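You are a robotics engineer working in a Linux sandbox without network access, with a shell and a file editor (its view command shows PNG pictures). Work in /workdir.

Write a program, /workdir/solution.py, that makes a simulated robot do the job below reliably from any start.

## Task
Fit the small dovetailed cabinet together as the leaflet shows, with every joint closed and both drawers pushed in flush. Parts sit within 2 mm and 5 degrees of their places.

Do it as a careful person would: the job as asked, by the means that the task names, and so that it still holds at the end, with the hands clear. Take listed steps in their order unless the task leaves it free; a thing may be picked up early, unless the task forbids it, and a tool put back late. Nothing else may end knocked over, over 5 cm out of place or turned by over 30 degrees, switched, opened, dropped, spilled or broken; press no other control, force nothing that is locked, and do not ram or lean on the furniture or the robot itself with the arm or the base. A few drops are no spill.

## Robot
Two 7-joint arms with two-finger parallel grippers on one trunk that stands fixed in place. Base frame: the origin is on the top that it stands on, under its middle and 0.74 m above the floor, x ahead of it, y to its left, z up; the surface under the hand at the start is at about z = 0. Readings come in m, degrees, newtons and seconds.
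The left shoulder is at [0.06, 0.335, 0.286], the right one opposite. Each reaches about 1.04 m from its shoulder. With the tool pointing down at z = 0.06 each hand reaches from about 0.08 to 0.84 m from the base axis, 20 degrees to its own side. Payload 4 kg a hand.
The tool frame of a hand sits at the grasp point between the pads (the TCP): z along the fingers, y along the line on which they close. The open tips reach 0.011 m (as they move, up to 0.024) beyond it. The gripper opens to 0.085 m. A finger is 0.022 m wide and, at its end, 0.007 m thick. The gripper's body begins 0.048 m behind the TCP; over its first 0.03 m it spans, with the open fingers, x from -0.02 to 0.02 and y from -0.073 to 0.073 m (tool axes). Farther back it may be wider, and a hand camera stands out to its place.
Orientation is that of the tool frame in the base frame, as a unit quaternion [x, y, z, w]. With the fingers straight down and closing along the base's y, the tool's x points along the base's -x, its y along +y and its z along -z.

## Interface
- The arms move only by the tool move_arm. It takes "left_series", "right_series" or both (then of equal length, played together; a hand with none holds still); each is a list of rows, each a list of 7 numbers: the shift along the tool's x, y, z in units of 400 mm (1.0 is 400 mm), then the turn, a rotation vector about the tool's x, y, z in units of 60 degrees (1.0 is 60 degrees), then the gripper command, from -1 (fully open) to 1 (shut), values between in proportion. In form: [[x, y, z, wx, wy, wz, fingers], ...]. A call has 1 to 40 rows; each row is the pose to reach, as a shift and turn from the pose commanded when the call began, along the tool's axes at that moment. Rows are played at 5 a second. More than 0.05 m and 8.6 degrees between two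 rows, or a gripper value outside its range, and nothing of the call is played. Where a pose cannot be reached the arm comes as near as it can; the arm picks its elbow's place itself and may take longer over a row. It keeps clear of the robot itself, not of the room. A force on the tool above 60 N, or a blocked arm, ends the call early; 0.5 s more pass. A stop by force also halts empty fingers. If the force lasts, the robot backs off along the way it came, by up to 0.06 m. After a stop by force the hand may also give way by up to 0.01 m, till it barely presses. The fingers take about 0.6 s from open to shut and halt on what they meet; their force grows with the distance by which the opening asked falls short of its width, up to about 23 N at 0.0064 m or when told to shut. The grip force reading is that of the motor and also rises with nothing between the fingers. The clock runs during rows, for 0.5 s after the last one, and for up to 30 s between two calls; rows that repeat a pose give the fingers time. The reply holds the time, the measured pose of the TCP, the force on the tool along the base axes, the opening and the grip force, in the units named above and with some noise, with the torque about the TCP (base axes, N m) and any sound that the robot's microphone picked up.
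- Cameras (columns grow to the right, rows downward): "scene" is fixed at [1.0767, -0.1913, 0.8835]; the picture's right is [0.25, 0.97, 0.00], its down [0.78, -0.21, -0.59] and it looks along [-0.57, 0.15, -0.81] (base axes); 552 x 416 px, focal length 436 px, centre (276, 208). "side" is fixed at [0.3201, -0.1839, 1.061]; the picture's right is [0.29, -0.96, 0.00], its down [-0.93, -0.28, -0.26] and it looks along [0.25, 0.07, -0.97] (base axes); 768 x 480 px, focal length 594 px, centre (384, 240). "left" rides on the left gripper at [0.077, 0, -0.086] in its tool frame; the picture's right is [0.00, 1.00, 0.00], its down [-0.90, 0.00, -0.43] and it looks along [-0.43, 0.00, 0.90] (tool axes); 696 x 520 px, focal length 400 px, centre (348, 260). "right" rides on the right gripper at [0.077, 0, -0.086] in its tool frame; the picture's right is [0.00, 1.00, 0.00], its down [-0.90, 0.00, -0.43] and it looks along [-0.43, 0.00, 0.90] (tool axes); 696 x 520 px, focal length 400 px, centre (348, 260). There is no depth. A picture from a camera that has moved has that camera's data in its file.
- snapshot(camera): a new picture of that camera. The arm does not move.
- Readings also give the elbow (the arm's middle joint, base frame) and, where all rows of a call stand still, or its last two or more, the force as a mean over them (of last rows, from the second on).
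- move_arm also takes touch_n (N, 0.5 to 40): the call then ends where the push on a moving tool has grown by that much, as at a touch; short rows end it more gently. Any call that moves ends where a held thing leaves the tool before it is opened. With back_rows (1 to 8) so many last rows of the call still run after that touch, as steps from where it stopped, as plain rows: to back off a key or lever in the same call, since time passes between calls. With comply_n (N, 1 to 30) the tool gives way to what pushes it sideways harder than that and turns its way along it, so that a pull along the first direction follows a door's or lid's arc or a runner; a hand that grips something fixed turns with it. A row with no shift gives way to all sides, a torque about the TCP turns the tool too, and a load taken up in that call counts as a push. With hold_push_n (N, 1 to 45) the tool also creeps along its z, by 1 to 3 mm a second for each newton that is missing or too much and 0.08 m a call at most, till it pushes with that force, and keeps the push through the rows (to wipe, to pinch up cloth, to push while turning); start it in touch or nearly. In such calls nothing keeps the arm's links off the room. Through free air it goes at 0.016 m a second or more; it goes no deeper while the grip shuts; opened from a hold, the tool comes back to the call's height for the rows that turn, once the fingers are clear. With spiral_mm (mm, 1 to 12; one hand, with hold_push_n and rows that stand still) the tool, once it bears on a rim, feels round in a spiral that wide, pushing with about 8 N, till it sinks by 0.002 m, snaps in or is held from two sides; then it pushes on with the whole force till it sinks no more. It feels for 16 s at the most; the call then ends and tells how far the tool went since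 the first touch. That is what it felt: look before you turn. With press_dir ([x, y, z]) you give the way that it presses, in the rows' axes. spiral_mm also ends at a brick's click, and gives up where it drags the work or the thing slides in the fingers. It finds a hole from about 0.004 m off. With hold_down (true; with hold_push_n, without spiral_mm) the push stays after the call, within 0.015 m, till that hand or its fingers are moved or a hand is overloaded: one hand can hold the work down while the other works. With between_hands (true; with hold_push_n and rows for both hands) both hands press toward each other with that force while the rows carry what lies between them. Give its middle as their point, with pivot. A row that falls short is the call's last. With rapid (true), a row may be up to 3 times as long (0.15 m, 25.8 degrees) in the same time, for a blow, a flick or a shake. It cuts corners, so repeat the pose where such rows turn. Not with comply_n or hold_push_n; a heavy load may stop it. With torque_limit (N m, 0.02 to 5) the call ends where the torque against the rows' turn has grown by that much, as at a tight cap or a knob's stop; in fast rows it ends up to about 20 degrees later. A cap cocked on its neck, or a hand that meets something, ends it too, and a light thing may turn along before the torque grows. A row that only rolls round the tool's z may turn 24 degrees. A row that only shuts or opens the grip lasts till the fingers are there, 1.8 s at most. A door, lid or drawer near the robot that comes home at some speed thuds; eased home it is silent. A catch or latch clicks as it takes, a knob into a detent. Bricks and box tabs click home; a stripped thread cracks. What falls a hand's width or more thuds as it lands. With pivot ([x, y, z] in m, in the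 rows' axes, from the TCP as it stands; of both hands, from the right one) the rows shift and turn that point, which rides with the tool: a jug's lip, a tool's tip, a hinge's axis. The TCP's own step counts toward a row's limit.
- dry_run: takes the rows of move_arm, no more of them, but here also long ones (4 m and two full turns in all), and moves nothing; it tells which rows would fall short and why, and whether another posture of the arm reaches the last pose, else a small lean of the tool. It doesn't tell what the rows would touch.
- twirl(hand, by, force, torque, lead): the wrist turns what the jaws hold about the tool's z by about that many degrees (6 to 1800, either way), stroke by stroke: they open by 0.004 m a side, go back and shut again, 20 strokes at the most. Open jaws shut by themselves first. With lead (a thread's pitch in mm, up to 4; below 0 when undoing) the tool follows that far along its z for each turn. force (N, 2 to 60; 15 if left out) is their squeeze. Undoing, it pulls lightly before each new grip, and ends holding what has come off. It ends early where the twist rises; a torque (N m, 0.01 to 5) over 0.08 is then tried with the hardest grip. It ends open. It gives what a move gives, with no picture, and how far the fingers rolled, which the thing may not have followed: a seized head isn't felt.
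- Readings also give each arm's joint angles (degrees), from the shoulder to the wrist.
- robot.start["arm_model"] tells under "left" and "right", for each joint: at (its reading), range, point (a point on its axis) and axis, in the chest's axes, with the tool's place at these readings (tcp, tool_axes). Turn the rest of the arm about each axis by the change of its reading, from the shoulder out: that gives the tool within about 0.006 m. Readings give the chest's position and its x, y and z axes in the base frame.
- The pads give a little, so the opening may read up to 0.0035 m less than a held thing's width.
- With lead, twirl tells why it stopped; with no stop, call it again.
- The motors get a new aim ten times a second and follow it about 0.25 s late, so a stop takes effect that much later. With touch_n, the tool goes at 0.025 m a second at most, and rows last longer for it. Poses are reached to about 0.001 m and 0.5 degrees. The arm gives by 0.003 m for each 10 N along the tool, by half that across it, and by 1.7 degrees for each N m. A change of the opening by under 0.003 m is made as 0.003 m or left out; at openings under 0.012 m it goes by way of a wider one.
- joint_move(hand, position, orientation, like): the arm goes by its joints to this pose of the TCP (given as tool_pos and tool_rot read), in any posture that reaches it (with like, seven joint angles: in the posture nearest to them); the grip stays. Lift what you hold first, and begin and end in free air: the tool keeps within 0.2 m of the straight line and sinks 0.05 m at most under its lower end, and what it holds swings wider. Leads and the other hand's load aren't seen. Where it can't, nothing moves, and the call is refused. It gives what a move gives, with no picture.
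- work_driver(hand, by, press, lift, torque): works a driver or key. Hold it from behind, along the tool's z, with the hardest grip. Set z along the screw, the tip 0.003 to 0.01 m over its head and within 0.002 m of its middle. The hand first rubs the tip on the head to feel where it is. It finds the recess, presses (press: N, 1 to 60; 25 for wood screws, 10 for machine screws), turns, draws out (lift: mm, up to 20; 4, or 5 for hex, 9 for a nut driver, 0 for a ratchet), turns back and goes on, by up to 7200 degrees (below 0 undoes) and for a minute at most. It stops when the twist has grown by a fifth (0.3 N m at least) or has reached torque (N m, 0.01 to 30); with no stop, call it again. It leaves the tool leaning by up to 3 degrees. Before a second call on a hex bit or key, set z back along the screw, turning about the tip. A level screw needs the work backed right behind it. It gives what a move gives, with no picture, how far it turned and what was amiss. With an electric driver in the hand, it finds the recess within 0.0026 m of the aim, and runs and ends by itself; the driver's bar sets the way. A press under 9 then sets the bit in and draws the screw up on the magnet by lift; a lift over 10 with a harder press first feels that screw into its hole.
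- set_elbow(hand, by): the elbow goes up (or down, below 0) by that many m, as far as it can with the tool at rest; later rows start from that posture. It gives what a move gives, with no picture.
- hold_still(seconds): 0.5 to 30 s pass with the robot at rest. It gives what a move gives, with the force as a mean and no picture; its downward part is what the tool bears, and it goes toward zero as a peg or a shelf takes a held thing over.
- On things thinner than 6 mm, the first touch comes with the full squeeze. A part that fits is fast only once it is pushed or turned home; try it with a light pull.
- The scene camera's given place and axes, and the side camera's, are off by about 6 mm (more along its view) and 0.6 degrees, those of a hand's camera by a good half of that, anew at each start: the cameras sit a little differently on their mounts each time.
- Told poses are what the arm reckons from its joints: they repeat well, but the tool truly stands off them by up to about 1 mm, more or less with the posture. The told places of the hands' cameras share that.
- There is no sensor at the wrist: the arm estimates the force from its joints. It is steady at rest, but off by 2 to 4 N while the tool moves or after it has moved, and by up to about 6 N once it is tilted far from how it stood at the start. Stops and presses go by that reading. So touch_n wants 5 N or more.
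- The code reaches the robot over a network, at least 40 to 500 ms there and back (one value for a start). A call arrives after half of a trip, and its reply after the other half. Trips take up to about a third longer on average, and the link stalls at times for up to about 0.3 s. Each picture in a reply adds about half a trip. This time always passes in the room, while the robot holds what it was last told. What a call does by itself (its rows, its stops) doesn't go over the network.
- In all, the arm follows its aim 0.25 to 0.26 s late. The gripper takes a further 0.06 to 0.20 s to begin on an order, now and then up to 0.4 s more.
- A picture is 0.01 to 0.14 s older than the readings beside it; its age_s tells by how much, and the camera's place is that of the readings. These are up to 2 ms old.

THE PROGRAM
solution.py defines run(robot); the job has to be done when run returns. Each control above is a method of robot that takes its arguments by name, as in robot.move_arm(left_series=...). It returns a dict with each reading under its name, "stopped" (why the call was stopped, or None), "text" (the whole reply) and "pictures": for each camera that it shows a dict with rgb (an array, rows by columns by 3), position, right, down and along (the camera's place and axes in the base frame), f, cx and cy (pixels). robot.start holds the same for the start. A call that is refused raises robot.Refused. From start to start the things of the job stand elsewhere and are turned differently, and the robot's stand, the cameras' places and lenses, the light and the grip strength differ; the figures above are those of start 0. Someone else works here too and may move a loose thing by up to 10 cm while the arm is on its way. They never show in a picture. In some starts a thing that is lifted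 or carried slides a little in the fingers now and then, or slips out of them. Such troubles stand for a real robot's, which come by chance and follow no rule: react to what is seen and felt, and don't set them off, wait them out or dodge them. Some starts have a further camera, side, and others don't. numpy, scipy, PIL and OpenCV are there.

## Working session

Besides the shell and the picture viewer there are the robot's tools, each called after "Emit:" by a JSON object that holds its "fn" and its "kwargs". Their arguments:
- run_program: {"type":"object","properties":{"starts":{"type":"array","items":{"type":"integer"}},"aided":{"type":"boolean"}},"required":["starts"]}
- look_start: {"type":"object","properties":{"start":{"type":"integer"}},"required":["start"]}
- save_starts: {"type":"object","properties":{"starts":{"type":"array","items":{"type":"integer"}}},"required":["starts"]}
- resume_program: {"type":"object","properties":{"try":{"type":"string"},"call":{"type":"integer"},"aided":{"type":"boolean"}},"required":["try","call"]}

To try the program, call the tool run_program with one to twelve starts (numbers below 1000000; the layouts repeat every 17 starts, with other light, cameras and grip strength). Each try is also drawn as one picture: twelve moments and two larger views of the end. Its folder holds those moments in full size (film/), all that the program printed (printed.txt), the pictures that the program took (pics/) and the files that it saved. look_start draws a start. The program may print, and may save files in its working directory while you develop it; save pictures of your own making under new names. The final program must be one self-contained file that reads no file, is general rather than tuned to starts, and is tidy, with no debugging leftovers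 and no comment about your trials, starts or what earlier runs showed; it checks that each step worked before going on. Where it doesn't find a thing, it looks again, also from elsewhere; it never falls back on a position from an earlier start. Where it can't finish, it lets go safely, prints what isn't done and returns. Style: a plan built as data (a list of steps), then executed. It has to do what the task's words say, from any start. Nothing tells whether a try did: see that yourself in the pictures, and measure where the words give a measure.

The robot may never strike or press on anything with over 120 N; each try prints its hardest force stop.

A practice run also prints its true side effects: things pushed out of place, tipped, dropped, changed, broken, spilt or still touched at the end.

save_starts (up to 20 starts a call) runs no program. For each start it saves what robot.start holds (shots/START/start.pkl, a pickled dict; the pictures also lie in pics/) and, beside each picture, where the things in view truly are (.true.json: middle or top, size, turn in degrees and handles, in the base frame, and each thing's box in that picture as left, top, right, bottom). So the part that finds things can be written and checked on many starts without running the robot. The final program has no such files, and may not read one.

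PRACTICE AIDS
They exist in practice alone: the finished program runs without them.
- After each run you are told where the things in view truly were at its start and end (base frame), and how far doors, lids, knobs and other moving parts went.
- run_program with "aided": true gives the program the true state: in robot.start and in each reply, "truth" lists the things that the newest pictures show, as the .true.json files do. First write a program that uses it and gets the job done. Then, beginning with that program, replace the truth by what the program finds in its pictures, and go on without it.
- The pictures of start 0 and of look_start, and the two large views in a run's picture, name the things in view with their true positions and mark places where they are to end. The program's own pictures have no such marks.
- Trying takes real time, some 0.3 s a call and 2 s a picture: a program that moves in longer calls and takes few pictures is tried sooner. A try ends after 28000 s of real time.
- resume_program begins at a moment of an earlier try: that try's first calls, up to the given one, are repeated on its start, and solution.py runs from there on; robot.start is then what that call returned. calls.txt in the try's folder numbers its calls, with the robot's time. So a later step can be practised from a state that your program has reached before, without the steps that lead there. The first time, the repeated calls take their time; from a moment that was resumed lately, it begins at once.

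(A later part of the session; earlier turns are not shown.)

```bash
cd /workdir && cat src/f_joints.py dev/hook.py
```

```text
# ---------------------------------------------------------------------------- the cabinet

Joint = namedtuple('Joint', 'way gates entry hosts covers approach twins')
Joint.__doc__ = """How a part goes in: its way, the offsets from home at which it is lined up by sight and those through
which it then goes by touch, the parts that take it and those that must not be in yet, how the fingers best point,
and the turns that leave it the same."""


def above(*heights):
    return [pose(z=height) for height in heights]


def nose_up(depth, height, tilt):
    """A drawer whose rear lower edge is so deep in its opening and so high over the floor."""
    return pose(0, depth - 18, height - 19.5, rx=tilt) @ pose(0, -30, 19.5)


JOINTS = {
    'side': Joint(-Z, above(28, 13), above(6, 0), 'bottom', ('handle', 'top', 'back panel'), -Z, HALF_TURNS[:1]),
    'back panel': Joint(-Z, above(58, 43), above(36.5, 31, 0), 'side', ('handle', 'top'), -Z, HALF_TURNS),
    'divider': Joint(-Z, above(50, 7), above(0), 'bottom', ('handle', 'top'), -Z, HALF_TURNS),
    'top': Joint(-Z, above(28, 13), above(6, 0), 'side', ('handle',), -Z, HALF_TURNS[:1]),
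    'handle': Joint(-Z, above(24, 10), above(4, 0), 'top', (), -Z, HALF_TURNS[:2]),
    'drawer': Joint(Y, [nose_up(-22, 55, 6), nose_up(-18, 6, 6), nose_up(-5, 1.8, 6)],
                    [nose_up(2.5, 1.8, 6), nose_up(2.5, -0.4, 6), nose_up(6, -0.3, 0), nose_up(25, 0.2, 0)],
                    'bottom', (), unit(0.5 * Y - Z), HALF_TURNS[:1]),
}
# Steps aside for a part that catches: in the plane of the pads, where its place is least sure, and across it.
NUDGES = 0.45 * np.array([(0, 0), (0, 0), (1, 0), (-1, 0), (0, 1), (0, -1), (2, 1), (-2, -1), (2, -1), (-2, 1),
                          (3.5, 0), (-3.5, 0), (0, 2), (0, -2), (5, 0), (-5, 0)])
KNOCKS = np.array([pose(0, y, z, *angle * axis) for y, z, angle, axis in
                   itertools.product(range(-12, 4, 3), range(0, 10, 3), range(-30, 31, 2), (X, Y, Z))])
KNOB = np.array([0, -30.4, -2])
FLUSH, CREEP = 1.4, 1.5


class Place:
    """Where one part belongs in the cabinet."""

    def __init__(self, cell, kind, home):
        self.cell, self.kind, self.home, self.joint = cell, kind, home, JOINTS[kind]
        self.usual_grade = 0.6 if kind == 'drawer' else 0.85

    @property
    def part(self):
        return next((thing for thing in self.cell.things if thing.home is self.home), None)

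    @property
    def filled(self):
        return bool(self.part and self.part.fixture)

    @property
    def proud(self):
        """How far its part stands out to the front."""
        return -(inv(self.seat()) @ self.part.pose)[1, 3]

    @property
    def spares(self):
        return [thing for thing in self.cell.of_kind(self.kind) if thing.home is None]

    def seat(self, offset=np.eye(4)):
        """The part's pose at an offset from its home, going by the parts that take it as they now stand."""
        bottom, drawn, found = self.cell.bottom, [], []
        for host in [part for part in self.cell.cluster(bottom) if part.kind == self.joint.hosts] or [bottom]:
            points = np.array([(host.home[0, 3], self.home[1, 3] + step, 0) for step in both(3)])
            drawn += list(points[:, :2] @ (1, 1j))
            found += list(carry(inv(bottom.pose) @ host.pose @ inv(host.home), points)[:, :2] @ (1, 1j))
        turn = np.angle(np.vdot(drawn - np.mean(drawn), found - np.mean(found)))
        shift = np.mean(found) - np.mean(drawn) * np.exp(1j * turn)
        return (bottom.pose @ pose(shift.real, shift.imag, rz=np.degrees(turn))
                @ frame(self.home[:3, 3]) @ offset @ frame((0, 0, 0), self.home[:3, :3]))

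    def lag(self, part, offset=np.eye(4)):
        """How far the part's last corner is short of an offset from home, along its way."""
        corners = np.array(list(itertools.product(*zip(part.shape.low, part.shape.high))))
        short = (carry(self.seat(offset), corners) - carry(part.pose, corners)) @ self.cell.jig.pose[:3, :3] @ self.joint.way
        return short.max()

    def takes(self, part, views):
        """Measure a part that should be here. It counts as fitted if it sits right, and else as crooked or as lost."""
        cell, turn = self.cell, frame((0, 0, 0), self.home[:3, :3])
        part.fixture, part.home, part.rest, part.origin = None, self.home, None, None
        whole, *others = cell.groups(cell.jig)[0]
        groups = [whole._replace(things=whole.things + [part]), *others, Group([part], part.pose, (1, 2, 1, 1, 1, 1))]
        fit(views, groups, cell.things, (8, 6, 4, 3, 2, 2))
        home = self.seat() @ inv(turn)
        error, grade = twist(inv(home) @ part.pose @ inv(turn)), edge_grade(views, [part], cell.things)
        print('SEATED', part.kind, error, round(grade, 2))
        if grade < 0.6 * self.usual_grade:
            part.lose()
        elif (abs(error[:3]) * (1 - self.joint.way.clip(0, 1))).max() < 2 and abs(error[3:]).max() < 3.5:
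            part.pose, part.fixture = home @ pose(*error * (1, 1, 0, 0, 0, 1)) @ turn, cell.jig
            cell.adjust(views, part, play=0.3)
        return self.filled

    def review(self, views):
        """Measure the fitted part again if it shows well enough, and if need be look for it knocked about a little."""
        part, things = self.part, self.cell.things
        was, (confirmed, shown) = part.pose, edge_evidence(views, [part], things)
        if shown > 3.5:
            foot = frame((*part.centre[:2], carry(was, part.shape.corners)[:, 2].min()), self.cell.bottom.pose[:3, :3])
            if ((grade := confirmed / shown) < 0.8 * self.usual_grade
                    and hunt(views, part, foot @ KNOCKS @ inv(foot) @ was, (1.5, 1.5, 1.5, 3, 3, 3), things) < grade + 0.2):
                part.pose = was
            self.takes(part, views)

    def passage(self, part, grip, width, margin=1.5):
        """The tool's first, last and parting pose on the way in, if the hand and the part have room."""
        cell, way = self.cell, np.array([self.seat(offset) for offset in self.joint.gates + self.joint.entry])
        tools, strangers = way @ inv(grip), [thing for thing in cell.obstacles(part) if thing not in cell.cluster(cell.jig)]
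        if (clearance(placed(tools, hand_spheres(width)), cell.obstacles(part), cell.stand).min() > margin
                and room_to_let_go(cell, part, tools[-1], width, margin - 1)
                and clearance(placed(way, as_spheres(part.shape.edge[::4])), strangers).min() > 3):
            return [tools[0], tools[-1], tools[-1] @ pose(z=-HOVER)]

    def holds(self, part):
        """Grasps of the part as it lies with which it could go in, each with the turn under which it does."""
        result = []
        for grasp, twin in itertools.product(grasps(part), self.joint.twins):
            axes = self.home[:3, :3] @ (grasp.grip @ twin)[:3, :3].T
            if abs(axes[2, 1]) < 0.3 and axes[2, 2] < -0.4:
                lean = np.degrees(np.arccos(min(1, axes[:, 2] @ self.joint.approach)))
                blind = max(0, axes[:2, 0] @ self.joint.way[:2])
                result.append((grasp._replace(cost=grasp.cost + 0.6 * lean + 30 * blind), twin))
        return sorted(result, key=lambda hold: hold[0].cost)

    def transfer(self, part, holds):
        """The best way for one hand to take the part straight to this place: a pickup and a turn, or None."""
        best, least = None, np.inf
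        for grasp, twin in holds:
            if grasp.cost + 20 > least:
                break
            if opening_for(self.cell, part, grasp) and (way := self.passage(part, grasp.grip @ twin, grasp.width)):
                for pickup in pickups(self.cell, part, grasp):
                    cost = pickup.cost + pickup.arm.stance(way, pickup.posture)[1]
                    if cost < least:
                        best, least = (pickup._replace(cost=cost), twin), cost
        return best

    def detour(self, part):
        """A pickup and a pose on the table from which the part can then be taken straight to this place, or None."""
        cell = self.cell
        starts = distinct(pickup for grasp in grasps(part) for pickup in pickups(cell, part, grasp))
        for rest in resting(part.kind) if starts else ():
            with part.moved_to(rest):
                holds = [(grasp, twin) for grasp, twin in self.holds(part)[:300] if self.passage(part, grasp.grip @ twin, grasp.width)]
            for pickup in starts if holds else ():
                best, least = None, np.inf
                for cost, spot in landings(cell, pickup.arm, part, pickup.grasp, pickup.posture, [rest])[:16]:
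                    with part.moved_to(spot):
                        onward = self.transfer(part, holds[:40])
                    if onward and cost + onward[0].cost < least:
                        best, least = (pickup, spot), cost + onward[0].cost
                if best:
                    return best

    def takeovers(self, part, offers):
        """For each of some (arm, grasp) that lets the other arm take the part over and bring it here: how, and with which turn."""
        with part.moved_to(self.seat()):
            holds = [grasp for grasp, twin in self.holds(part) if twin is HALF_TURNS[0] and self.passage(part, grasp.grip, grasp.width)]
        holds = [(hold._replace(grip=hold.grip @ twin), twin) for hold in holds[:60] for twin in self.joint.twins]
        takers = np.array([sweep(hold, (0, 15, 35)) for hold, _ in holds])
        for giver, grasp in offers if holds else ():
            apart = np.flatnonzero(clearance(takers, [], sweep(grasp, (0, 15, 35))) > 5)
            for hold, twin in (holds[index] for index in apart[:6]):
                if found := meeting(self.cell, giver, part, grasp, hold):
                    at, pickup = found
                    if pickup.arm.stance(self.passage(part, hold.grip @ twin, hold.width))[0] is not None:
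                        yield giver, grasp, at, pickup, twin
                        break

    def relay(self, part):
        """A pickup after which the other hand can take the part over and bring it here, or None."""
        offers = ((pickup.arm, grasp) for grasp in grasps(part) for pickup in pickups(self.cell, part, grasp))
        for giver, grasp, *_ in self.takeovers(part, offers):
            return first(pickup for pickup in pickups(self.cell, part, grasp) if pickup.arm is giver)


def distinct(pickups, count=200):
    """The best of the first few pickups for each arm and each way in which the fingers point at the part."""
    best = {}
    for pickup in sorted(itertools.islice(pickups, count), key=lambda pickup: pickup.cost):
        best.setdefault((pickup.arm, *np.round(pickup.grasp.grip[2, :3], 1)), pickup)
    return list(best.values())


# ======================= development hooks (not part of the final program)
import os, time, pickle, sys, traceback, builtins
np.set_printoptions(suppress=True, precision=2, linewidth=250)
DEV = dict(n=0, cell=None, views=[], log=open('log.txt', 'w'), said=[], truth=None, cpu=time.process_time())
def print(*a):
    builtins.print(*a, file=DEV['log'], flush=True)
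    if a and isinstance(a[0], str) and a[0][:1].isalpha() and not a[0][:3].isupper():
        DEV['said'].append(' '.join(map(str, a))[:110])
        if sys.exc_info()[0] and not isinstance(sys.exc_info()[1], Trouble): builtins.print(traceback.format_exc(), file=DEV['log'], flush=True)
def _wrap(owner, name, after=None, before=None):
    f = getattr(owner, name)
    def g(*a, **k):
        if before: before(*a, **k)
        r = f(*a, **k)
        if after: after(r, *a, **k)
        return r
    g.__name__ = name
    setattr(owner, name, g)
    for i, step in enumerate(PLAN):
        if step.action is f: PLAN[i] = step._replace(action=g)
def _cpu():
    d = time.process_time() - DEV['cpu']; DEV['cpu'] += d
    return 'CPU %.0f' % d if d > 4 else ''
_armcall = Arm.call
def _call(s, control, **a):
    _flush(s.cell); cpu = _cpu(); rd0 = s.cell.reading
    try: return _armcall(s, control, **a)
    finally:
        rd = s.cell.reading; r = rd['stopped'] if rd is not rd0 else 'REFUSED'; DEV['n'] += rd is not rd0
        opts = {k: v for k, v in a.items() if k not in ('left_series', 'right_series', 'hand', 'position', 'orientation', 'like')}
        extra = [l for l in rd['text'].split('\n') if not l.startswith(('left', 'right', 'chest', 'clock', 'stopped', 'truth'))]
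        print('  #%d' % DEV['n'], s.name[0], control[:5], opts or '', s.pose[:3, 3].round(1), ('q %s dq %.0f' % (s.posture.round(), abs(s.posture - a['like']).max())) if 'like' in a else 'F %s' % s.read('force'), 'w %.1f' % s.width, 't %.0f' % rd['clock'], ('STOP ' + r[:110]) if r else '', ('EXTRA ' + str(extra)[:200]) if extra and rd is not rd0 else '', cpu)
Arm.call = _call
def _look(v, s):
    DEV['n'] += 1; DEV['cell'] = s.cell; v.n = DEV['n']; DEV['last'] = v; v.arm = s.name
    v.before = [(t.kind, t.pose.copy(), t is s.held) for t in s.cell.things]
    print('  #%d' % DEV['n'], s.name[0], 'look', len(DEV['views']), _cpu())
def _flush(cell):
    if (v := DEV.get('last')) is not None:
        DEV['last'] = None
        DEV['views'].append(dict(n=v.n, arm=v.arm, told=v.told, focal=v.focal, middle=v.middle, free=np.packbits(v.free), range=__import__('zlib').compress((v.range / 4).clip(0, 255).astype(np.uint8).tobytes(), 1), mount=v.lens.mount, table=v.lens.table_colour, before=v.before, after=[(t.kind, t.pose.copy(), t.home) for t in cell.things], truth=DEV['truth']))
        if len(DEV['views']) % 10 == 0: pickle.dump(DEV['views'], open('views.pkl', 'wb'))
_wrap(Arm, 'look', _look, lambda s: _flush(s.cell))
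_wrap(Lens, 'learn', lambda r, l, v: len(l.sightings) < 5 and print('LENS', len(l.sightings), twist(l.mount)))
_wrap(Cell, 'find_parts', lambda r, c: print('FOUND', [(t.kind, t.centre.round().tolist(), round(twist(t.pose)[5])) for t in c.things if not t.fixture]))
def _pk(j, p, *a):
    T = p.part.pose @ inv(p.grasp.grip)
    print('PICK', p.part.kind, p.arm.name, 'cost %.0f w %.0f open %.0f lean %.0f' % (p.cost, p.grasp.width, p.opening, np.degrees(np.arccos(min(1, -T[2, 2])))), 'grip', p.grasp.grip[:3, 3].round(), 'at', p.part.centre.round(), '' if a else 'DETOUR')
_wrap(Job, 'pick', None, _pk)
_wrap(Job, 'hand_over', None, lambda *a: print('HANDOVER'))
_wrap(Job, 'draw', None, lambda j, s: print('RAKE', s.arm.name, s.way[1][:3, 3], s.way[-1][:3, 3]))
_wrap(Job, 'put_down', None, lambda j, a, s: print('PUTDOWN', a.name, twist(s)))
_wrap(Job, 'attempt', None, lambda j, a, *g: print('=====', a.__name__, g[:1] if g and isinstance(g[0], str) else ''))
_wrap(Place, 'lag', lambda r, *a: print('     lag %.1f' % r))
_hunt = hunt
def hunt(views, thing, *a, **k):
    was = thing.pose; g = _hunt(views, thing, *a, **k); h = views[0].hand
    if k.get('count') not in (2, 3): print('     hunt %.2f' % g, twist(inv(h) @ thing.pose @ inv(was) @ h)[[0, 2, 4]])
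    return g
def _obs(v, j, arm):
    b = j.cell.of_kind('bottom')[0].pose; p = arm.held; v = DEV['last']
    rel = inv(b) @ p.pose
    if rel[2, 2] < 0: rel = rel @ pose(ry=180)
    print('     observe rel', twist(rel), 'grip', twist(arm.grip)[:3], 'jig', twist(j.cell.jig.pose), 'grade %.2f %.2f' % (edge_grade([v], [p], j.cell.things), edge_grade([v], j.cell.cluster(j.cell.jig), j.cell.things)))
_wrap(Job, 'observe', _obs)
_run = run
def run(robot):
    t0 = time.time(); snap = robot.snapshot; print('CWD', os.getcwd())
    def snapshot(**k):
        r = snap(**k); DEV['truth'] = r.get('truth')
        return r
    try: robot.snapshot = snapshot
    except Exception: pass
    try: _run(robot)
    except Exception: print(traceback.format_exc()); DEV['said'][-1] = 'CRASH ' + traceback.format_exc()[-200:]
    _flush(DEV['cell'])
    pickle.dump(DEV['views'], open('views.pkl', 'wb'))
    builtins.print('real %.0f cpu %.0f' % (time.time() - t0, time.process_time()), DEV['said'][-6:])
```

```bash
cd /workdir && cat src/g_job.py
```

```text
# -------------------------------------------------------------------------------- the job

class Job:
    """The actions that the plan is made of."""

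    def __init__(self, robot):
        self.cell = Cell(robot)

    def find_jig(self):
        self.cell.find_jig()

    def find_leaflet(self):
        self.cell.find_leaflet()

    def find_parts(self):
        self.cell.find_parts()

    def fit(self, kind, home):
        place = Place(self.cell, kind, home)
        if not place.filled:
            self.cell.take_stock(kind)
            if place.part:
                arm = self.straighten(place)
            else:
                self.uncover(place)
                self.insert(arm := self.fetch(place), place)
            self.release(arm, place)

    def straighten(self, place):
        """Take hold of a part that has been knocked crooked, and set it right where it stands; returns that arm."""
        part, part.home = place.part, None
        if not (transfer := place.transfer(part, [hold for hold in place.holds(part) if hold[1] is HALF_TURNS[0]])):
            raise Trouble(f'no hand can set the {part.kind} straight')
        arm, last = transfer[0].arm, place.joint.entry[-1]
        self.cell.engage(arm)
        self.seize(*transfer)
        arm.trail = [pose(z=HOVER) @ arm.aim]
        arm.line(place.seat(pose(z=0.5) @ last) @ inv(arm.grip), 1.2, touch_n=9)
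        self.press(arm, place, last)
        return arm

    def uncover(self, place):
        """Take the parts off again that are in the way of one that has come out, and lay them on the table."""
        cell = self.cell
        for part in [part for kind in place.joint.covers for part in cell.of_kind(kind) if part.home is not None]:
            for pickup in distinct(pickup for grasp in grasps(part) for pickup in pickups(cell, part, grasp)):
                if landing := first(landings(cell, pickup.arm, part, pickup.grasp, pickup.posture, resting(part.kind))):
                    self.pick(pickup)
                    self.put_down(pickup.arm, landing[1])
                    break

    def fetch(self, place):
        """Get a part for this place into a hand, held so that it can go in; returns that arm."""
        for _ in range(5):
            self.cell.take_stock(place.kind)
            ready = [part for part in place.spares if part.oriented]
            if transfers := [transfer for part in ready if (transfer := place.transfer(part, place.holds(part)))]:
                pickup, twin = min(transfers, key=lambda transfer: transfer[0].cost)
                self.pick(pickup, twin)
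                return pickup.arm
            if detour := first(map(place.detour, place.spares)):
                self.pick(detour[0])
                self.put_down(detour[0].arm, detour[1])
            elif pickup := first(map(place.relay, ready)):
                return self.hand_over(pickup, place)
            elif stroke := first(rake(self.cell, part) for part in place.spares):
                self.draw(stroke)
            else:
                break
        raise Trouble(f'no hand can take the {place.kind} to its place')

    def pick(self, pickup, twin=np.eye(4)):
        """Take a part from where it lies and lift it."""
        arm, part = pickup.arm, pickup.part
        self.cell.engage(arm)
        self.seize(pickup, twin)
        arm.trail = [pose(z=HOVER) @ arm.aim]
        arm.back_out()

    def hand_over(self, pickup, place):
        """Take a part with one hand and pass it to the other, held so that it can go in; returns that other arm."""
        giver, part = pickup.arm, pickup.part
        self.cell.engage(first(arm for arm in self.cell.arms if arm is not giver))
        self.pick(pickup)
        giver.follow(giver.look())
        if not (takeover := first(place.takeovers(part, [(giver, pickup.grasp._replace(grip=giver.grip))]))):
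            raise Trouble(f'the {part.kind} is not held so that it can be passed on')
        *_, at, onward, twin = takeover
        giver.go(ends_of_reach(at @ inv(giver.grip))[1::-1])
        giver.follow(giver.look())
        self.seize(onward, twin)
        giver.let_go()
        giver.park()
        onward.arm.trail.clear()
        return onward.arm

    def seize(self, pickup, twin):
        """Line the open hand up with a part by sight, and close on it."""
        cell, arm, part, grasp = self.cell, pickup.arm, pickup.part, pickup.grasp

        def sighted():
            if not cell.measure([arm.look()], part):
                raise Trouble(f'the {part.kind} is not where it was seen')
            if not opening_for(cell, part, grasp):
                raise Trouble(f'the fingers have no room at the {part.kind}')
            return part.pose @ inv(grasp.grip)

        arm.tried.append(grasp.grip)
        arm.fingers(pickup.opening)
        arm.go(ends_of_reach(part.pose @ inv(grasp.grip)))
        tool = sighted()
        arm.advance(tool @ pose(z=-35), 10)
        arm.advance(tool, 4)
        tool = sighted()
        if gap(arm.pose, tool)[0] > 1.5:
            arm.advance(tool, 4)
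        arm.fingers(0)
        if not grasp.width - 4 < arm.width < grasp.width + 2:
            arm.fingers(pickup.opening)
            raise Trouble(f'the fingers did not close on the {part.kind}')
        offset = twist(inv(arm.pose) @ part.pose @ inv(grasp.grip))
        part.origin = (part.pose, part.rest, part.fixture) if part.home is None else None
        arm.take(part, pose(*offset * (1, 0, 1, 0, 1, 0)) @ grasp.grip @ twin)

    def put_down(self, arm, spot):
        self.cell.engage(arm)
        arm.go(ends_of_reach(spot @ inv(arm.grip))[::-1])
        with contextlib.suppress(Trouble):
            arm.follow(arm.look())
        self.lower(arm, spot)

    @staticmethod
    def lower(arm, spot):
        """Lower the held part toward a pose on the table till it touches, and let go."""
        part = arm.held
        for height, step in ((12, 8), (-4, 1.5)):
            if arm.line(pose(z=height) @ spot @ inv(arm.grip), step, touch_n=6):
                break
        arm.line(frame(arm.pose[:3, 3], arm.aim[:3, :3]))
        part.pose, part.rest, part.doubtful = spot, spot, True
        arm.let_go()

    def draw(self, stroke):
        """Draw a part over the table with the fingertips."""
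        arm, part = stroke.arm, stroke.part
        self.cell.engage(arm)
        arm.fingers(RAKE_OPENING)
        arm.go(stroke.way)
        if not self.cell.measure([arm.look()], part):
            raise Trouble(f'the {part.kind} is not where it was seen')
        arm.advance(stroke.way[1], 4)
        arm.line(stroke.way[-1], 5, touch_n=12)
        part.pose = frame((arm.aim - stroke.way[1])[:3, 3]) @ part.pose
        part.doubtful = True
        arm.trail = [pose(z=HOVER) @ arm.aim]
        arm.back_out()

    def observe(self, arm):
        """Measure the held part and the cabinet in one picture."""
        arm.follow(view := arm.look())
        self.cell.adjust([view], self.cell.jig, play=0.2)

    def insert(self, arm, place):
        """Line the held part up by sight and feel it into its joint, a little aside each time that it catches."""
        part, joint = arm.held, place.joint

        def tool(offset):
            return place.seat(offset) @ inv(arm.grip)

        def way():
            if not (poses := place.passage(part, arm.grip, arm.width, margin=-0.5)):
                raise Trouble(f'the {part.kind} is not held so that it can go in')
            return poses

        def goes_in(nudge):
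            for offset in joint.entry:
                arm.trail.append(arm.aim)
                arm.line(tool(nudge @ offset), 1.2, touch_n=9)
                self.observe(arm)
                if place.lag(part, offset) > 1.8:
                    return False
            return True

        arm.go(way())
        self.observe(arm)
        for gate in joint.gates:
            way()
            arm.advance(tool(gate), 4)
        across = self.cell.bottom.pose[:3, :2].T @ arm.aim[:3, 1]
        for steps in NUDGES:
            nudge = pose(*steps @ (across[::-1] * (1, -1), across))
            self.observe(arm)
            way()
            arm.line(tool(nudge @ joint.gates[-1]), 4)
            if goes_in(nudge):
                return self.press(arm, place, nudge)
            arm.back_out(len(joint.gates))
        part.oriented = part.kind not in MOUTHS
        raise Trouble(f'the {part.kind} does not go in')

    @staticmethod
    def press(arm, place, offset):
        """Close a joint that goes downward by a firm push."""
        if place.joint.way[2]:
            arm.line(place.seat(offset @ pose(z=-3)) @ inv(arm.grip), 1)
            arm.line(place.seat(offset) @ inv(arm.grip), 2)

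    @staticmethod
    def release(arm, place):
        part = arm.held
        arm.let_go()
        if not place.takes(part, [arm.look()]):
            part.lose()
            raise Trouble(f'the {part.kind} does not sit right')

    def square(self):
        """If the cabinet has crept in the jig, pinch one of its ends where that end belongs."""
        cell, choices = self.cell, []
        if cell.creep < CREEP:
            return
        proper = cell.jig.pose @ pose(carry(inv(cell.jig.pose), cell.bottom.centre[None])[0, 0], 0, 14)
        for arm, end, lean, turn in itertools.product(cell.arms, both(58), (0, 20, -20, 40, -40), (0, 180)):
            tool = proper @ pose(end, 0, 36, ry=lean) @ pose(rx=180) @ pose(z=-fingertip(60), rz=turn)
            way = [tool @ pose(z=-HOVER), tool]
            if clearance(placed(np.linspace(*way, 5), hand_spheres(FULL_OPENING)), cell.obstacles(), cell.stand).min() > 2:
                choices.append((arm.stance(way)[1] + 60 * arm.parked + abs(lean), arm, way))
        arm, way = cheapest(choices, 'no hand can get at the cabinet')
        cell.engage(arm)
        arm.fingers(FULL_OPENING)
        arm.go(way)
        arm.advance(way[1], 4)
        for opening in (72, 68, 64, 0, FULL_OPENING):
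            arm.fingers(opening)
        arm.back_out()
        motion = proper @ inv(cell.bottom.pose)
        for part in cell.cluster(cell.jig)[1:]:
            part.pose = motion @ part.pose
        self.inspect()
        if cell.creep > CREEP:
            raise Trouble('the cabinet is not square in the jig')

    def push(self, kind, home):
        """Push a drawer flush with the shut fingertips on its knob, and check by sight."""
        cell, place = self.cell, Place(self.cell, kind, home)
        drawer, choices, slack = place.part, [], 0
        if place.proud < FLUSH:
            return

        def tool(finger, short):
            return place.seat(pose(y=-short)) @ finger

        for arm, lean, turn in itertools.product(cell.arms, (10, 25, 40, 0, -10), (0, 180)):
            finger = pose(*KNOB, rx=lean) @ pose(rx=180) @ pose(rz=90 + turn)
            finger = finger @ pose(x=-11 * np.sign(finger[1, 0]), z=-fingertip(0))
            way = [tool(finger, place.proud + 6) @ pose(z=-HOVER), tool(finger, place.proud + 6), tool(finger, 0)]
            if (clearance(placed(np.array(way), hand_spheres(0)), cell.obstacles(drawer), cell.stand).min() > 3
                    and clearance(placed(way[0], hand_spheres(FULL_OPENING)), cell.obstacles(), cell.stand) > 3):
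                choices.append((arm.stance(way)[1] + 60 * arm.parked + abs(lean - 15) / 2 + 60 * (finger[1, 0] > 0), arm, way, finger))
        arm, way, finger = cheapest(choices, 'no hand can get at the knob')
        cell.engage(arm)
        arm.go(way)
        for _ in range(5):
            arm.fingers(0)
            arm.advance(tool(finger, place.proud + 6), 5)
            arm.trail.append(arm.aim)
            arm.line(tool(finger, (2.5 if place.proud > 6 else 0.1) - slack), 1.5, touch_n=9)
            reached = -(inv(place.seat()) @ arm.pose @ inv(finger))[1, 3]
            drawer.pose = drawer.pose @ pose(y=max(0, place.proud - reached - slack))
            arm.trail = [tool(finger, reached + 6) @ pose(z=-HOVER), tool(finger, reached + 6)]
            arm.back_out()
            arm.fingers(FULL_OPENING)
            if not place.takes(drawer, [arm.look()]):
                raise Trouble('the drawer does not sit right')
            print('PUSHED', reached, place.proud)
            if place.proud < FLUSH / 2:
                return
            slack = np.clip(place.proud - reached, -2, 2)
        raise Trouble('the drawer does not go flush')

    def inspect(self):
        """Look at the cabinet, best from the front, and see how it stands and whether every part still sits in its place."""
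        cell, ahead = self.cell, heading_of(self.cell.jig.pose[:3, 1])
        if view := first(cell.glance((cell.jig.pose @ pose(0, -10, 40))[:3, 3], CLOSE, (45, 55, 35, 65),
                                     ahead + np.arange(-aside, aside + 1, 20)) for aside in (60, 100, 160)):
            if not cell.measure([view], cell.jig):
                raise Trouble('the jig is not where it was seen')
            print('INSPECT', [(t.kind, np.round(edge_evidence([view], [t], cell.things), 1)) for t in cell.cluster(cell.jig)], cell.creep)
            for part in cell.cluster(cell.jig)[2:]:
                Place(cell, part.kind, part.home).review([view])

    def recover(self):
        """Get the hands out of tight places and empty, and make sure again where everything is."""
        cell = self.cell
        for part in cell.of_kind(*RESTS):
            part.doubtful |= not part.fixture
        for arm in cell.arms:
            with contextlib.suppress(Trouble):
                arm.back_out()
        for arm in cell.arms:
            if part := arm.held:
                if landing := first(landings(cell, arm, part, Grasp(0, arm.grip, arm.width), arm.posture, resting(part.kind))):
                    self.put_down(arm, landing[1])
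                else:
                    self.set_down(arm)
        if cell.of_kind('leaflet'):
            cell.take_stock()
            self.inspect()

    def set_down(self, arm):
        """Put the held part straight down, whichever way up it is."""
        part = arm.held
        self.lower(arm, pose(z=-carry(part.pose, part.shape.corners)[:, 2].min()) @ part.pose)
        part.lose()

    def withdraw(self):
        for arm in self.cell.arms:
            if arm.held:
                self.set_down(arm)
            arm.park()

    def attempt(self, action, *arguments):
        """Do an action; returns whether it worked."""
        try:
            action(self, *arguments)
        except (Trouble, ValueError, LookupError) as trouble:
            print(f'Trouble: {trouble}.')
            return False
        return True

    def is_undone(self, step):
        """Whether what an earlier step achieved has been lost since."""
        place = Place(self.cell, *step.arguments) if step.arguments else None
        return place and (not place.filled or (step.action is Job.push and place.proud > FLUSH))


def cheapest(choices, complaint):
    """Of some tuples that begin with a cost, the rest of the best one."""
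    if (best := min(choices, key=lambda choice: choice[0], default=[np.inf]))[0] == np.inf:
        raise Trouble(complaint)
    return best[1:]


Step = namedtuple('Step', 'name action arguments', defaults=[()])

ATTEMPTS = 8
RIGHT_DRAWER, LEFT_DRAWER = ('drawer', pose(32, -12, 24.5)), ('drawer', pose(-32, -12, 24.5))
PLAN = [
    Step('find the jig', Job.find_jig),
    Step('find the leaflet', Job.find_leaflet),
    Step('find the parts', Job.find_parts),
    Step('fit the right side', Job.fit, ('side', pose(65.2, 0, 24.9))),
    Step('fit the left side', Job.fit, ('side', pose(-65.2, 0, 24.9, ry=180))),
    Step('fit the back panel', Job.fit, ('back panel', pose(0, 21.8, 24.85))),
    Step('fit the divider', Job.fit, ('divider', pose(0, -5.7, 24.45))),
    Step('look the open carcass over', Job.inspect),
    Step('fit the top', Job.fit, ('top', pose(0, 0, 49.8))),
    Step('fit the handle', Job.fit, ('handle', pose(0, 0, 62.3))),
    Step('set the right drawer in', Job.fit, RIGHT_DRAWER),
    Step('push the right drawer flush', Job.push, RIGHT_DRAWER),
    Step('set the left drawer in', Job.fit, LEFT_DRAWER),
    Step('push the left drawer flush', Job.push, LEFT_DRAWER),
    Step('look the cabinet over', Job.inspect),
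    Step('square the cabinet in the jig', Job.square),
    Step('take the hands away', Job.withdraw),
]


def run(robot):
    job, setbacks, index = Job(robot), Counter(), 0
    while index < len(PLAN) and setbacks[index] < ATTEMPTS:
        if worked := job.attempt(PLAN[index].action, *PLAN[index].arguments):
            for arm in job.cell.arms:
                arm.forget()
        elif not any(job.attempt(Job.recover) for _ in range(3)):
            break
        following = next((earlier for earlier in range(index) if job.is_undone(PLAN[earlier])), index + worked)
        setbacks[index] += following <= index
        index = following
    if index < len(PLAN):
        any(job.attempt(Job.withdraw) for _ in range(3))
        print(f'Not done: {"; ".join(step.name for step in PLAN[index:])}.')
    else:
        print('The cabinet is together.')
```

```bash
cd /workdir && cat dev/ed.py && cat dev/f1.py && cat dev/i1.py && grep -h "INSPECT" runs/020_start11[26]/log.txt runs/020_start118/log.txt | sed 's/array//g' | cut -c1-330 | head -12; grep -h "SEATED" runs/020_start112/log.txt | head -30
```

```text
def sub(p,a,b):
    p='/workdir/'+('' if '/' in p else 'src/')+p; s=open(p).read(); assert a in s,(p,a); open(p,'w').write(s.replace(a,b))
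def cut(p,a,b,new):
    p='/workdir/'+('' if '/' in p else 'src/')+p; s=open(p).read(); i=s.index(a); j=s.index(b,i+1) if b else len(s); open(p,'w').write(s[:i]+new+s[j:])
exec(open('/workdir/dev/fake.py').read())
G=globals(); P=print
def sim(n,groups=None,verbose=False):
    robot=stub(n,groups); t0=time.time(); out=[]
    def measure(c,v,t,least=0): t.doubtful=False; return True
    Cell.measure=measure; Lens.learn=lambda l,v:None; Arm.follow=lambda a,v:None
    def mc(view,at,mouth,scenery):
        if unit(view.pose[:3,3]-at[:3,3])@at[:3,2]<.45: return None
        for t in scenery:
            for m in MOUTHS.get(t.kind,()):
                if max(gap(t.pose@m.frame,at))<1: return .4
        return 0.
    G['mouth_contrast']=mc
    def seize(j,p,twin):
        out.append('%s:%s%d'%(p.part.kind[:4],p.arm.name[0],p.cost)); f=p.arm.fingers
        p.arm.fingers=lambda o:(robot.width.__setitem__(p.arm.name,p.grasp.width*(o==0)),f(o))
        try: _seize(j,p,twin)
        finally: del p.arm.fingers
    Job.seize=seize
    Job.put_down=lambda j,a,s:(out.append('PUT'),_put(j,a,s))
    Job.hand_over=lambda j,*a:(out.append('HAND'),_hand(j,*a))[1]
    Job.draw=lambda j,s:(out.append('RAKE:%s%d %s'%(s.arm.name[0],s.cost,s.way[-1][:3,3].round())),_draw(j,s))
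    def pr(*a):
        if a[0][:3] in ('Tro','Not'): out.append(a[0])
        if sys.exc_info()[0] and not isinstance(sys.exc_info()[1],Trouble): out.append(traceback.format_exc()[-500:])
    G['print']=pr
    try: run(robot)
    except Exception: out.append(traceback.format_exc()[-600:])
    del G['print']; print(n,' '.join(out),robot.calls,'%.0fs'%(time.time()-t0),robot.notes,flush=True)
_seize,_draw,_put,_hand=Job.seize,Job.draw,Job.put_down,Job.hand_over
if __name__=='__main__':
    for n in map(int,sys.argv[1:]): sim(n)
exec(open('/workdir/dev/off.py').read())
def cell_at(R,i):
    v,th=R.view(i); c=Cell.__new__(Cell); c.things=th; c.walls=[]
    for t,a in zip(th,R.d[i]['after']): t.home=a[2]
    c.jig=c.of_kind('jig')[0]; c.bottom=c.of_kind('bottom')[0]
    for t in th:
        if t.home is not None: t.fixture=c.jig
    return v,c
if __name__=='__main__':
  for a in sys.argv[1:]:
    r,_,i=a.partition(':'); R=Run(r); v,c=cell_at(R,int(i or -1)); log=[]; P=print
    print=lambda *a: log.append(a) if a[0]=='SEATED' else None
    c.measure([v],c.jig)
    for part in c.cluster(c.jig)[2:]:
        n=len(log); Place(c,part.kind,part.home).review([v])
        if len(log)>n: log[-1]=(part.kind[:4]+('' if part.fixture else ' CROOKED' if part.home is not None else ' LOST'),log[-1][2].round(1).tolist(),float(log[-1][3]))
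    print=P; print(a,'creep %.1f'%c.creep,*log,flush=True)
INSPECT [('jig', ([ 8.8, 11.9])), ('bottom', ([10.1, 13.8])), ('side', ([20.8, 25. ])), ('side', ([20.9, 24.3])), ('divider', ([6.1, 7. ])), ('back panel', ([2.5, 3.9]))] 1.3634671160964895
INSPECT [('jig', ([ 8.2, 11.8])), ('bottom', ([ 9.5, 12.9])), ('side', ([20.8, 24.4])), ('side', ([20.6, 24.2])), ('divider', ([5.8, 7. ])), ('back panel', ([2.5, 3.9]))] 1.4792501563437677
INSPECT [('jig', ([ 8.4, 11.3])), ('bottom', ([ 8.7, 12.5])), ('side', ([13.3, 15.2])), ('side', ([12.7, 15.3])), ('divider', ([3.2, 4.5])), ('top', ([20. , 24.3])), ('handle', ([ 9.2, 10.7])), ('back panel', ([0. , 0.5]))] 1.3931445641771028
INSPECT [('jig', ([ 8.2, 11.3])), ('bottom', ([5.5, 8.6])), ('side', ([11.3, 13.8])), ('side', ([11.4, 14. ])), ('divider', ([2.7, 4.4])), ('top', ([20. , 24.3])), ('drawer', ([ 6.9, 11.5])), ('drawer', ([ 6.2, 11.6])), ('handle', ([ 9.2, 10.7])), ('back panel', ([0. , 0.5]))] 1.488912606794198
INSPECT [('jig', ([ 8.5, 11.3])), ('bottom', ([4.3, 6.8])), ('side', ([11.9, 13.8])), ('side', ([10.7, 13.5])), ('divider', ([2.9, 4.4])), ('top', ([19.8, 24.3])), ('drawer', ([ 6.7, 11.6])), ('drawer', ([5.3, 9.9])), ('handle', ([ 9.1, 10.7])), ('back panel', ([0. , 0.5]))] 1.5845747880944603
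INSPECT [('jig', ([ 8.4, 11.3])), ('bottom', ([4.2, 6.8])), ('side', ([11.9, 13.8])), ('side', ([11.7, 14.2])), ('divider', ([2.9, 4.4])), ('top', ([19.8, 24.3])), ('drawer', ([ 6.6, 11.6])), ('drawer', ([5. , 9.5])), ('handle', ([ 9.1, 10.7])), ('back panel', ([0. , 0.5]))] 1.6540726438360966
INSPECT [('jig', ([ 7.9, 11.1])), ('bottom', ([4.4, 6.9])), ('side', ([11.8, 13.8])), ('side', ([11.9, 14.4])), ('divider', ([3.4, 4.4])), ('top', ([20.2, 24.3])), ('drawer', ([ 7.1, 11.6])), ('drawer', ([4.7, 9.2])), ('handle', ([ 9.1, 10.7])), ('back panel', ([0. , 0.5]))] 1.6037077916030436
INSPECT [('jig', ([ 7.8, 11.1])), ('bottom', ([6.7, 9.6])), ('side', ([11.8, 13.8])), ('side', ([12. , 14.5])), ('divider', ([3.6, 4.5])), ('top', ([20.3, 24.3])), ('drawer', ([ 7.4, 11.6])), ('drawer', ([ 6.1, 11.3])), ('handle', ([ 9.1, 10.7])), ('back panel', ([0. , 0.5]))] 1.584292652659563
INSPECT [('jig', ([ 8.3, 11.2])), ('bottom', ([6.8, 9.6])), ('side', ([11.8, 13.8])), ('side', ([12.1, 14.4])), ('divider', ([3.1, 4.4])), ('top', ([20.2, 24.3])), ('drawer', ([ 6.9, 11.6])), ('drawer', ([ 6.4, 11.6])), ('handle', ([ 9.2, 10.7])), ('back panel', ([0. , 0.5]))] 1.8083477959026457
INSPECT [('jig', ([ 8.4, 11.1])), ('bottom', ([6.4, 9.5])), ('side', ([11.8, 13.8])), ('side', ([11.5, 14.5])), ('divider', ([3.1, 4.4])), ('top', ([20.3, 24.3])), ('drawer', ([ 7.3, 11.6])), ('drawer', ([ 5.5, 11.2])), ('handle', ([ 9.2, 10.7])), ('back panel', ([0. , 0.5]))] 1.61734501947538
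INSPECT [('jig', ([7.4, 9.7])), ('bottom', ([10. , 12.9])), ('side', ([23.8, 25.8])), ('side', ([23.7, 25.7])), ('divider', ([6.4, 7.3])), ('back panel', ([2.6, 3.9]))] 5.478626486389288
INSPECT [('jig', ([ 9.9, 13.8])), ('bottom', ([ 7.1, 11.5])), ('side', ([13.1, 13.9])), ('side', ([11.6, 12.9])), ('divider', ([3.5, 4.5])), ('back panel', ([0.7, 1.5])), ('top', ([21.4, 26.5])), ('handle', ([ 9.3, 10.9]))] 7.596477283696146
SEATED side [ 0.02  0.24  0.52  0.11  0.02 -0.04] 0.8
SEATED side [-0.17 -0.07  0.03  0.19  0.08  0.37] 0.81
SEATED back panel [-0.34  0.17  0.38 -0.03 -0.32  0.02] 0.68
SEATED divider [-0.07  0.13  0.25 -0.41  0.08  0.03] 0.84
SEATED side [-0.28  0.38  0.35  0.24 -0.12 -0.15] 0.83
SEATED side [-0.37  0.9   0.1   0.33  0.18  0.02] 0.87
SEATED divider [-0.3  -0.47  0.41 -0.23  0.06 -0.18] 0.88
SEATED back panel [ 0.03 -0.85  0.26  0.2   0.07  0.18] 0.65
SEATED side [-0.45  0.04  0.55  0.31 -0.11 -0.17] 0.85
SEATED side [-0.41  0.57  0.16  0.11  0.13  0.08] 0.85
SEATED divider [-0.36 -0.6   0.42 -0.03  0.07 -0.09] 0.83
SEATED back panel [ 0.18 -0.72  0.21  0.58 -0.05 -0.11] 0.66
SEATED top [ 0.01 -0.01  0.39 -0.15 -0.19  0.13] 0.79
SEATED handle [0.28 0.35 0.18 0.25 0.08 0.22] 0.87
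SEATED side [-0.14  0.39  0.05  0.35 -0.09 -0.33] 0.88
SEATED side [-0.46 -0.19  0.43  0.18  0.24  0.61] 0.82
SEATED divider [-0.32 -0.42  0.31 -0.11 -0.02 -0.07] 0.76
SEATED top [-0.06 -0.21  0.09 -0.16 -0.01  0.09] 0.84
SEATED handle [ 0.31 -0.05  0.21  0.19 -0.06  0.29] 0.87
SEATED drawer [  0.45 -23.32   0.19   2.01   0.08   0.  ] 0.68
SEATED drawer [ 0.13 -1.81  0.44 -0.38  0.03  0.03] 0.57
SEATED drawer [-0.27 -0.29  0.39 -0.96  0.03 -0.08] 0.42
SEATED drawer [ -0.18 -24.02   0.26   2.17  -0.22  -0.24] 0.53
SEATED drawer [-0.51 -2.12  0.72 -0.19  0.01  0.08] 0.59
SEATED drawer [-0.54 -0.01  0.08 -0.26  0.05  0.35] 0.49
SEATED side [-0.02  0.15  0.1   0.13 -0.1  -0.04] 0.82
SEATED side [-0.58  0.1   0.33  0.36  0.33  0.5 ] 0.82
SEATED divider [-0.13 -0.43  0.19 -0.11  0.02  0.02] 0.65
SEATED top [ 0.1  -0.26  0.16 -0.12  0.05  0.07] 0.83
SEATED drawer [-0.63 -0.78  0.22 -0.08  0.22  0.12] 0.6
```

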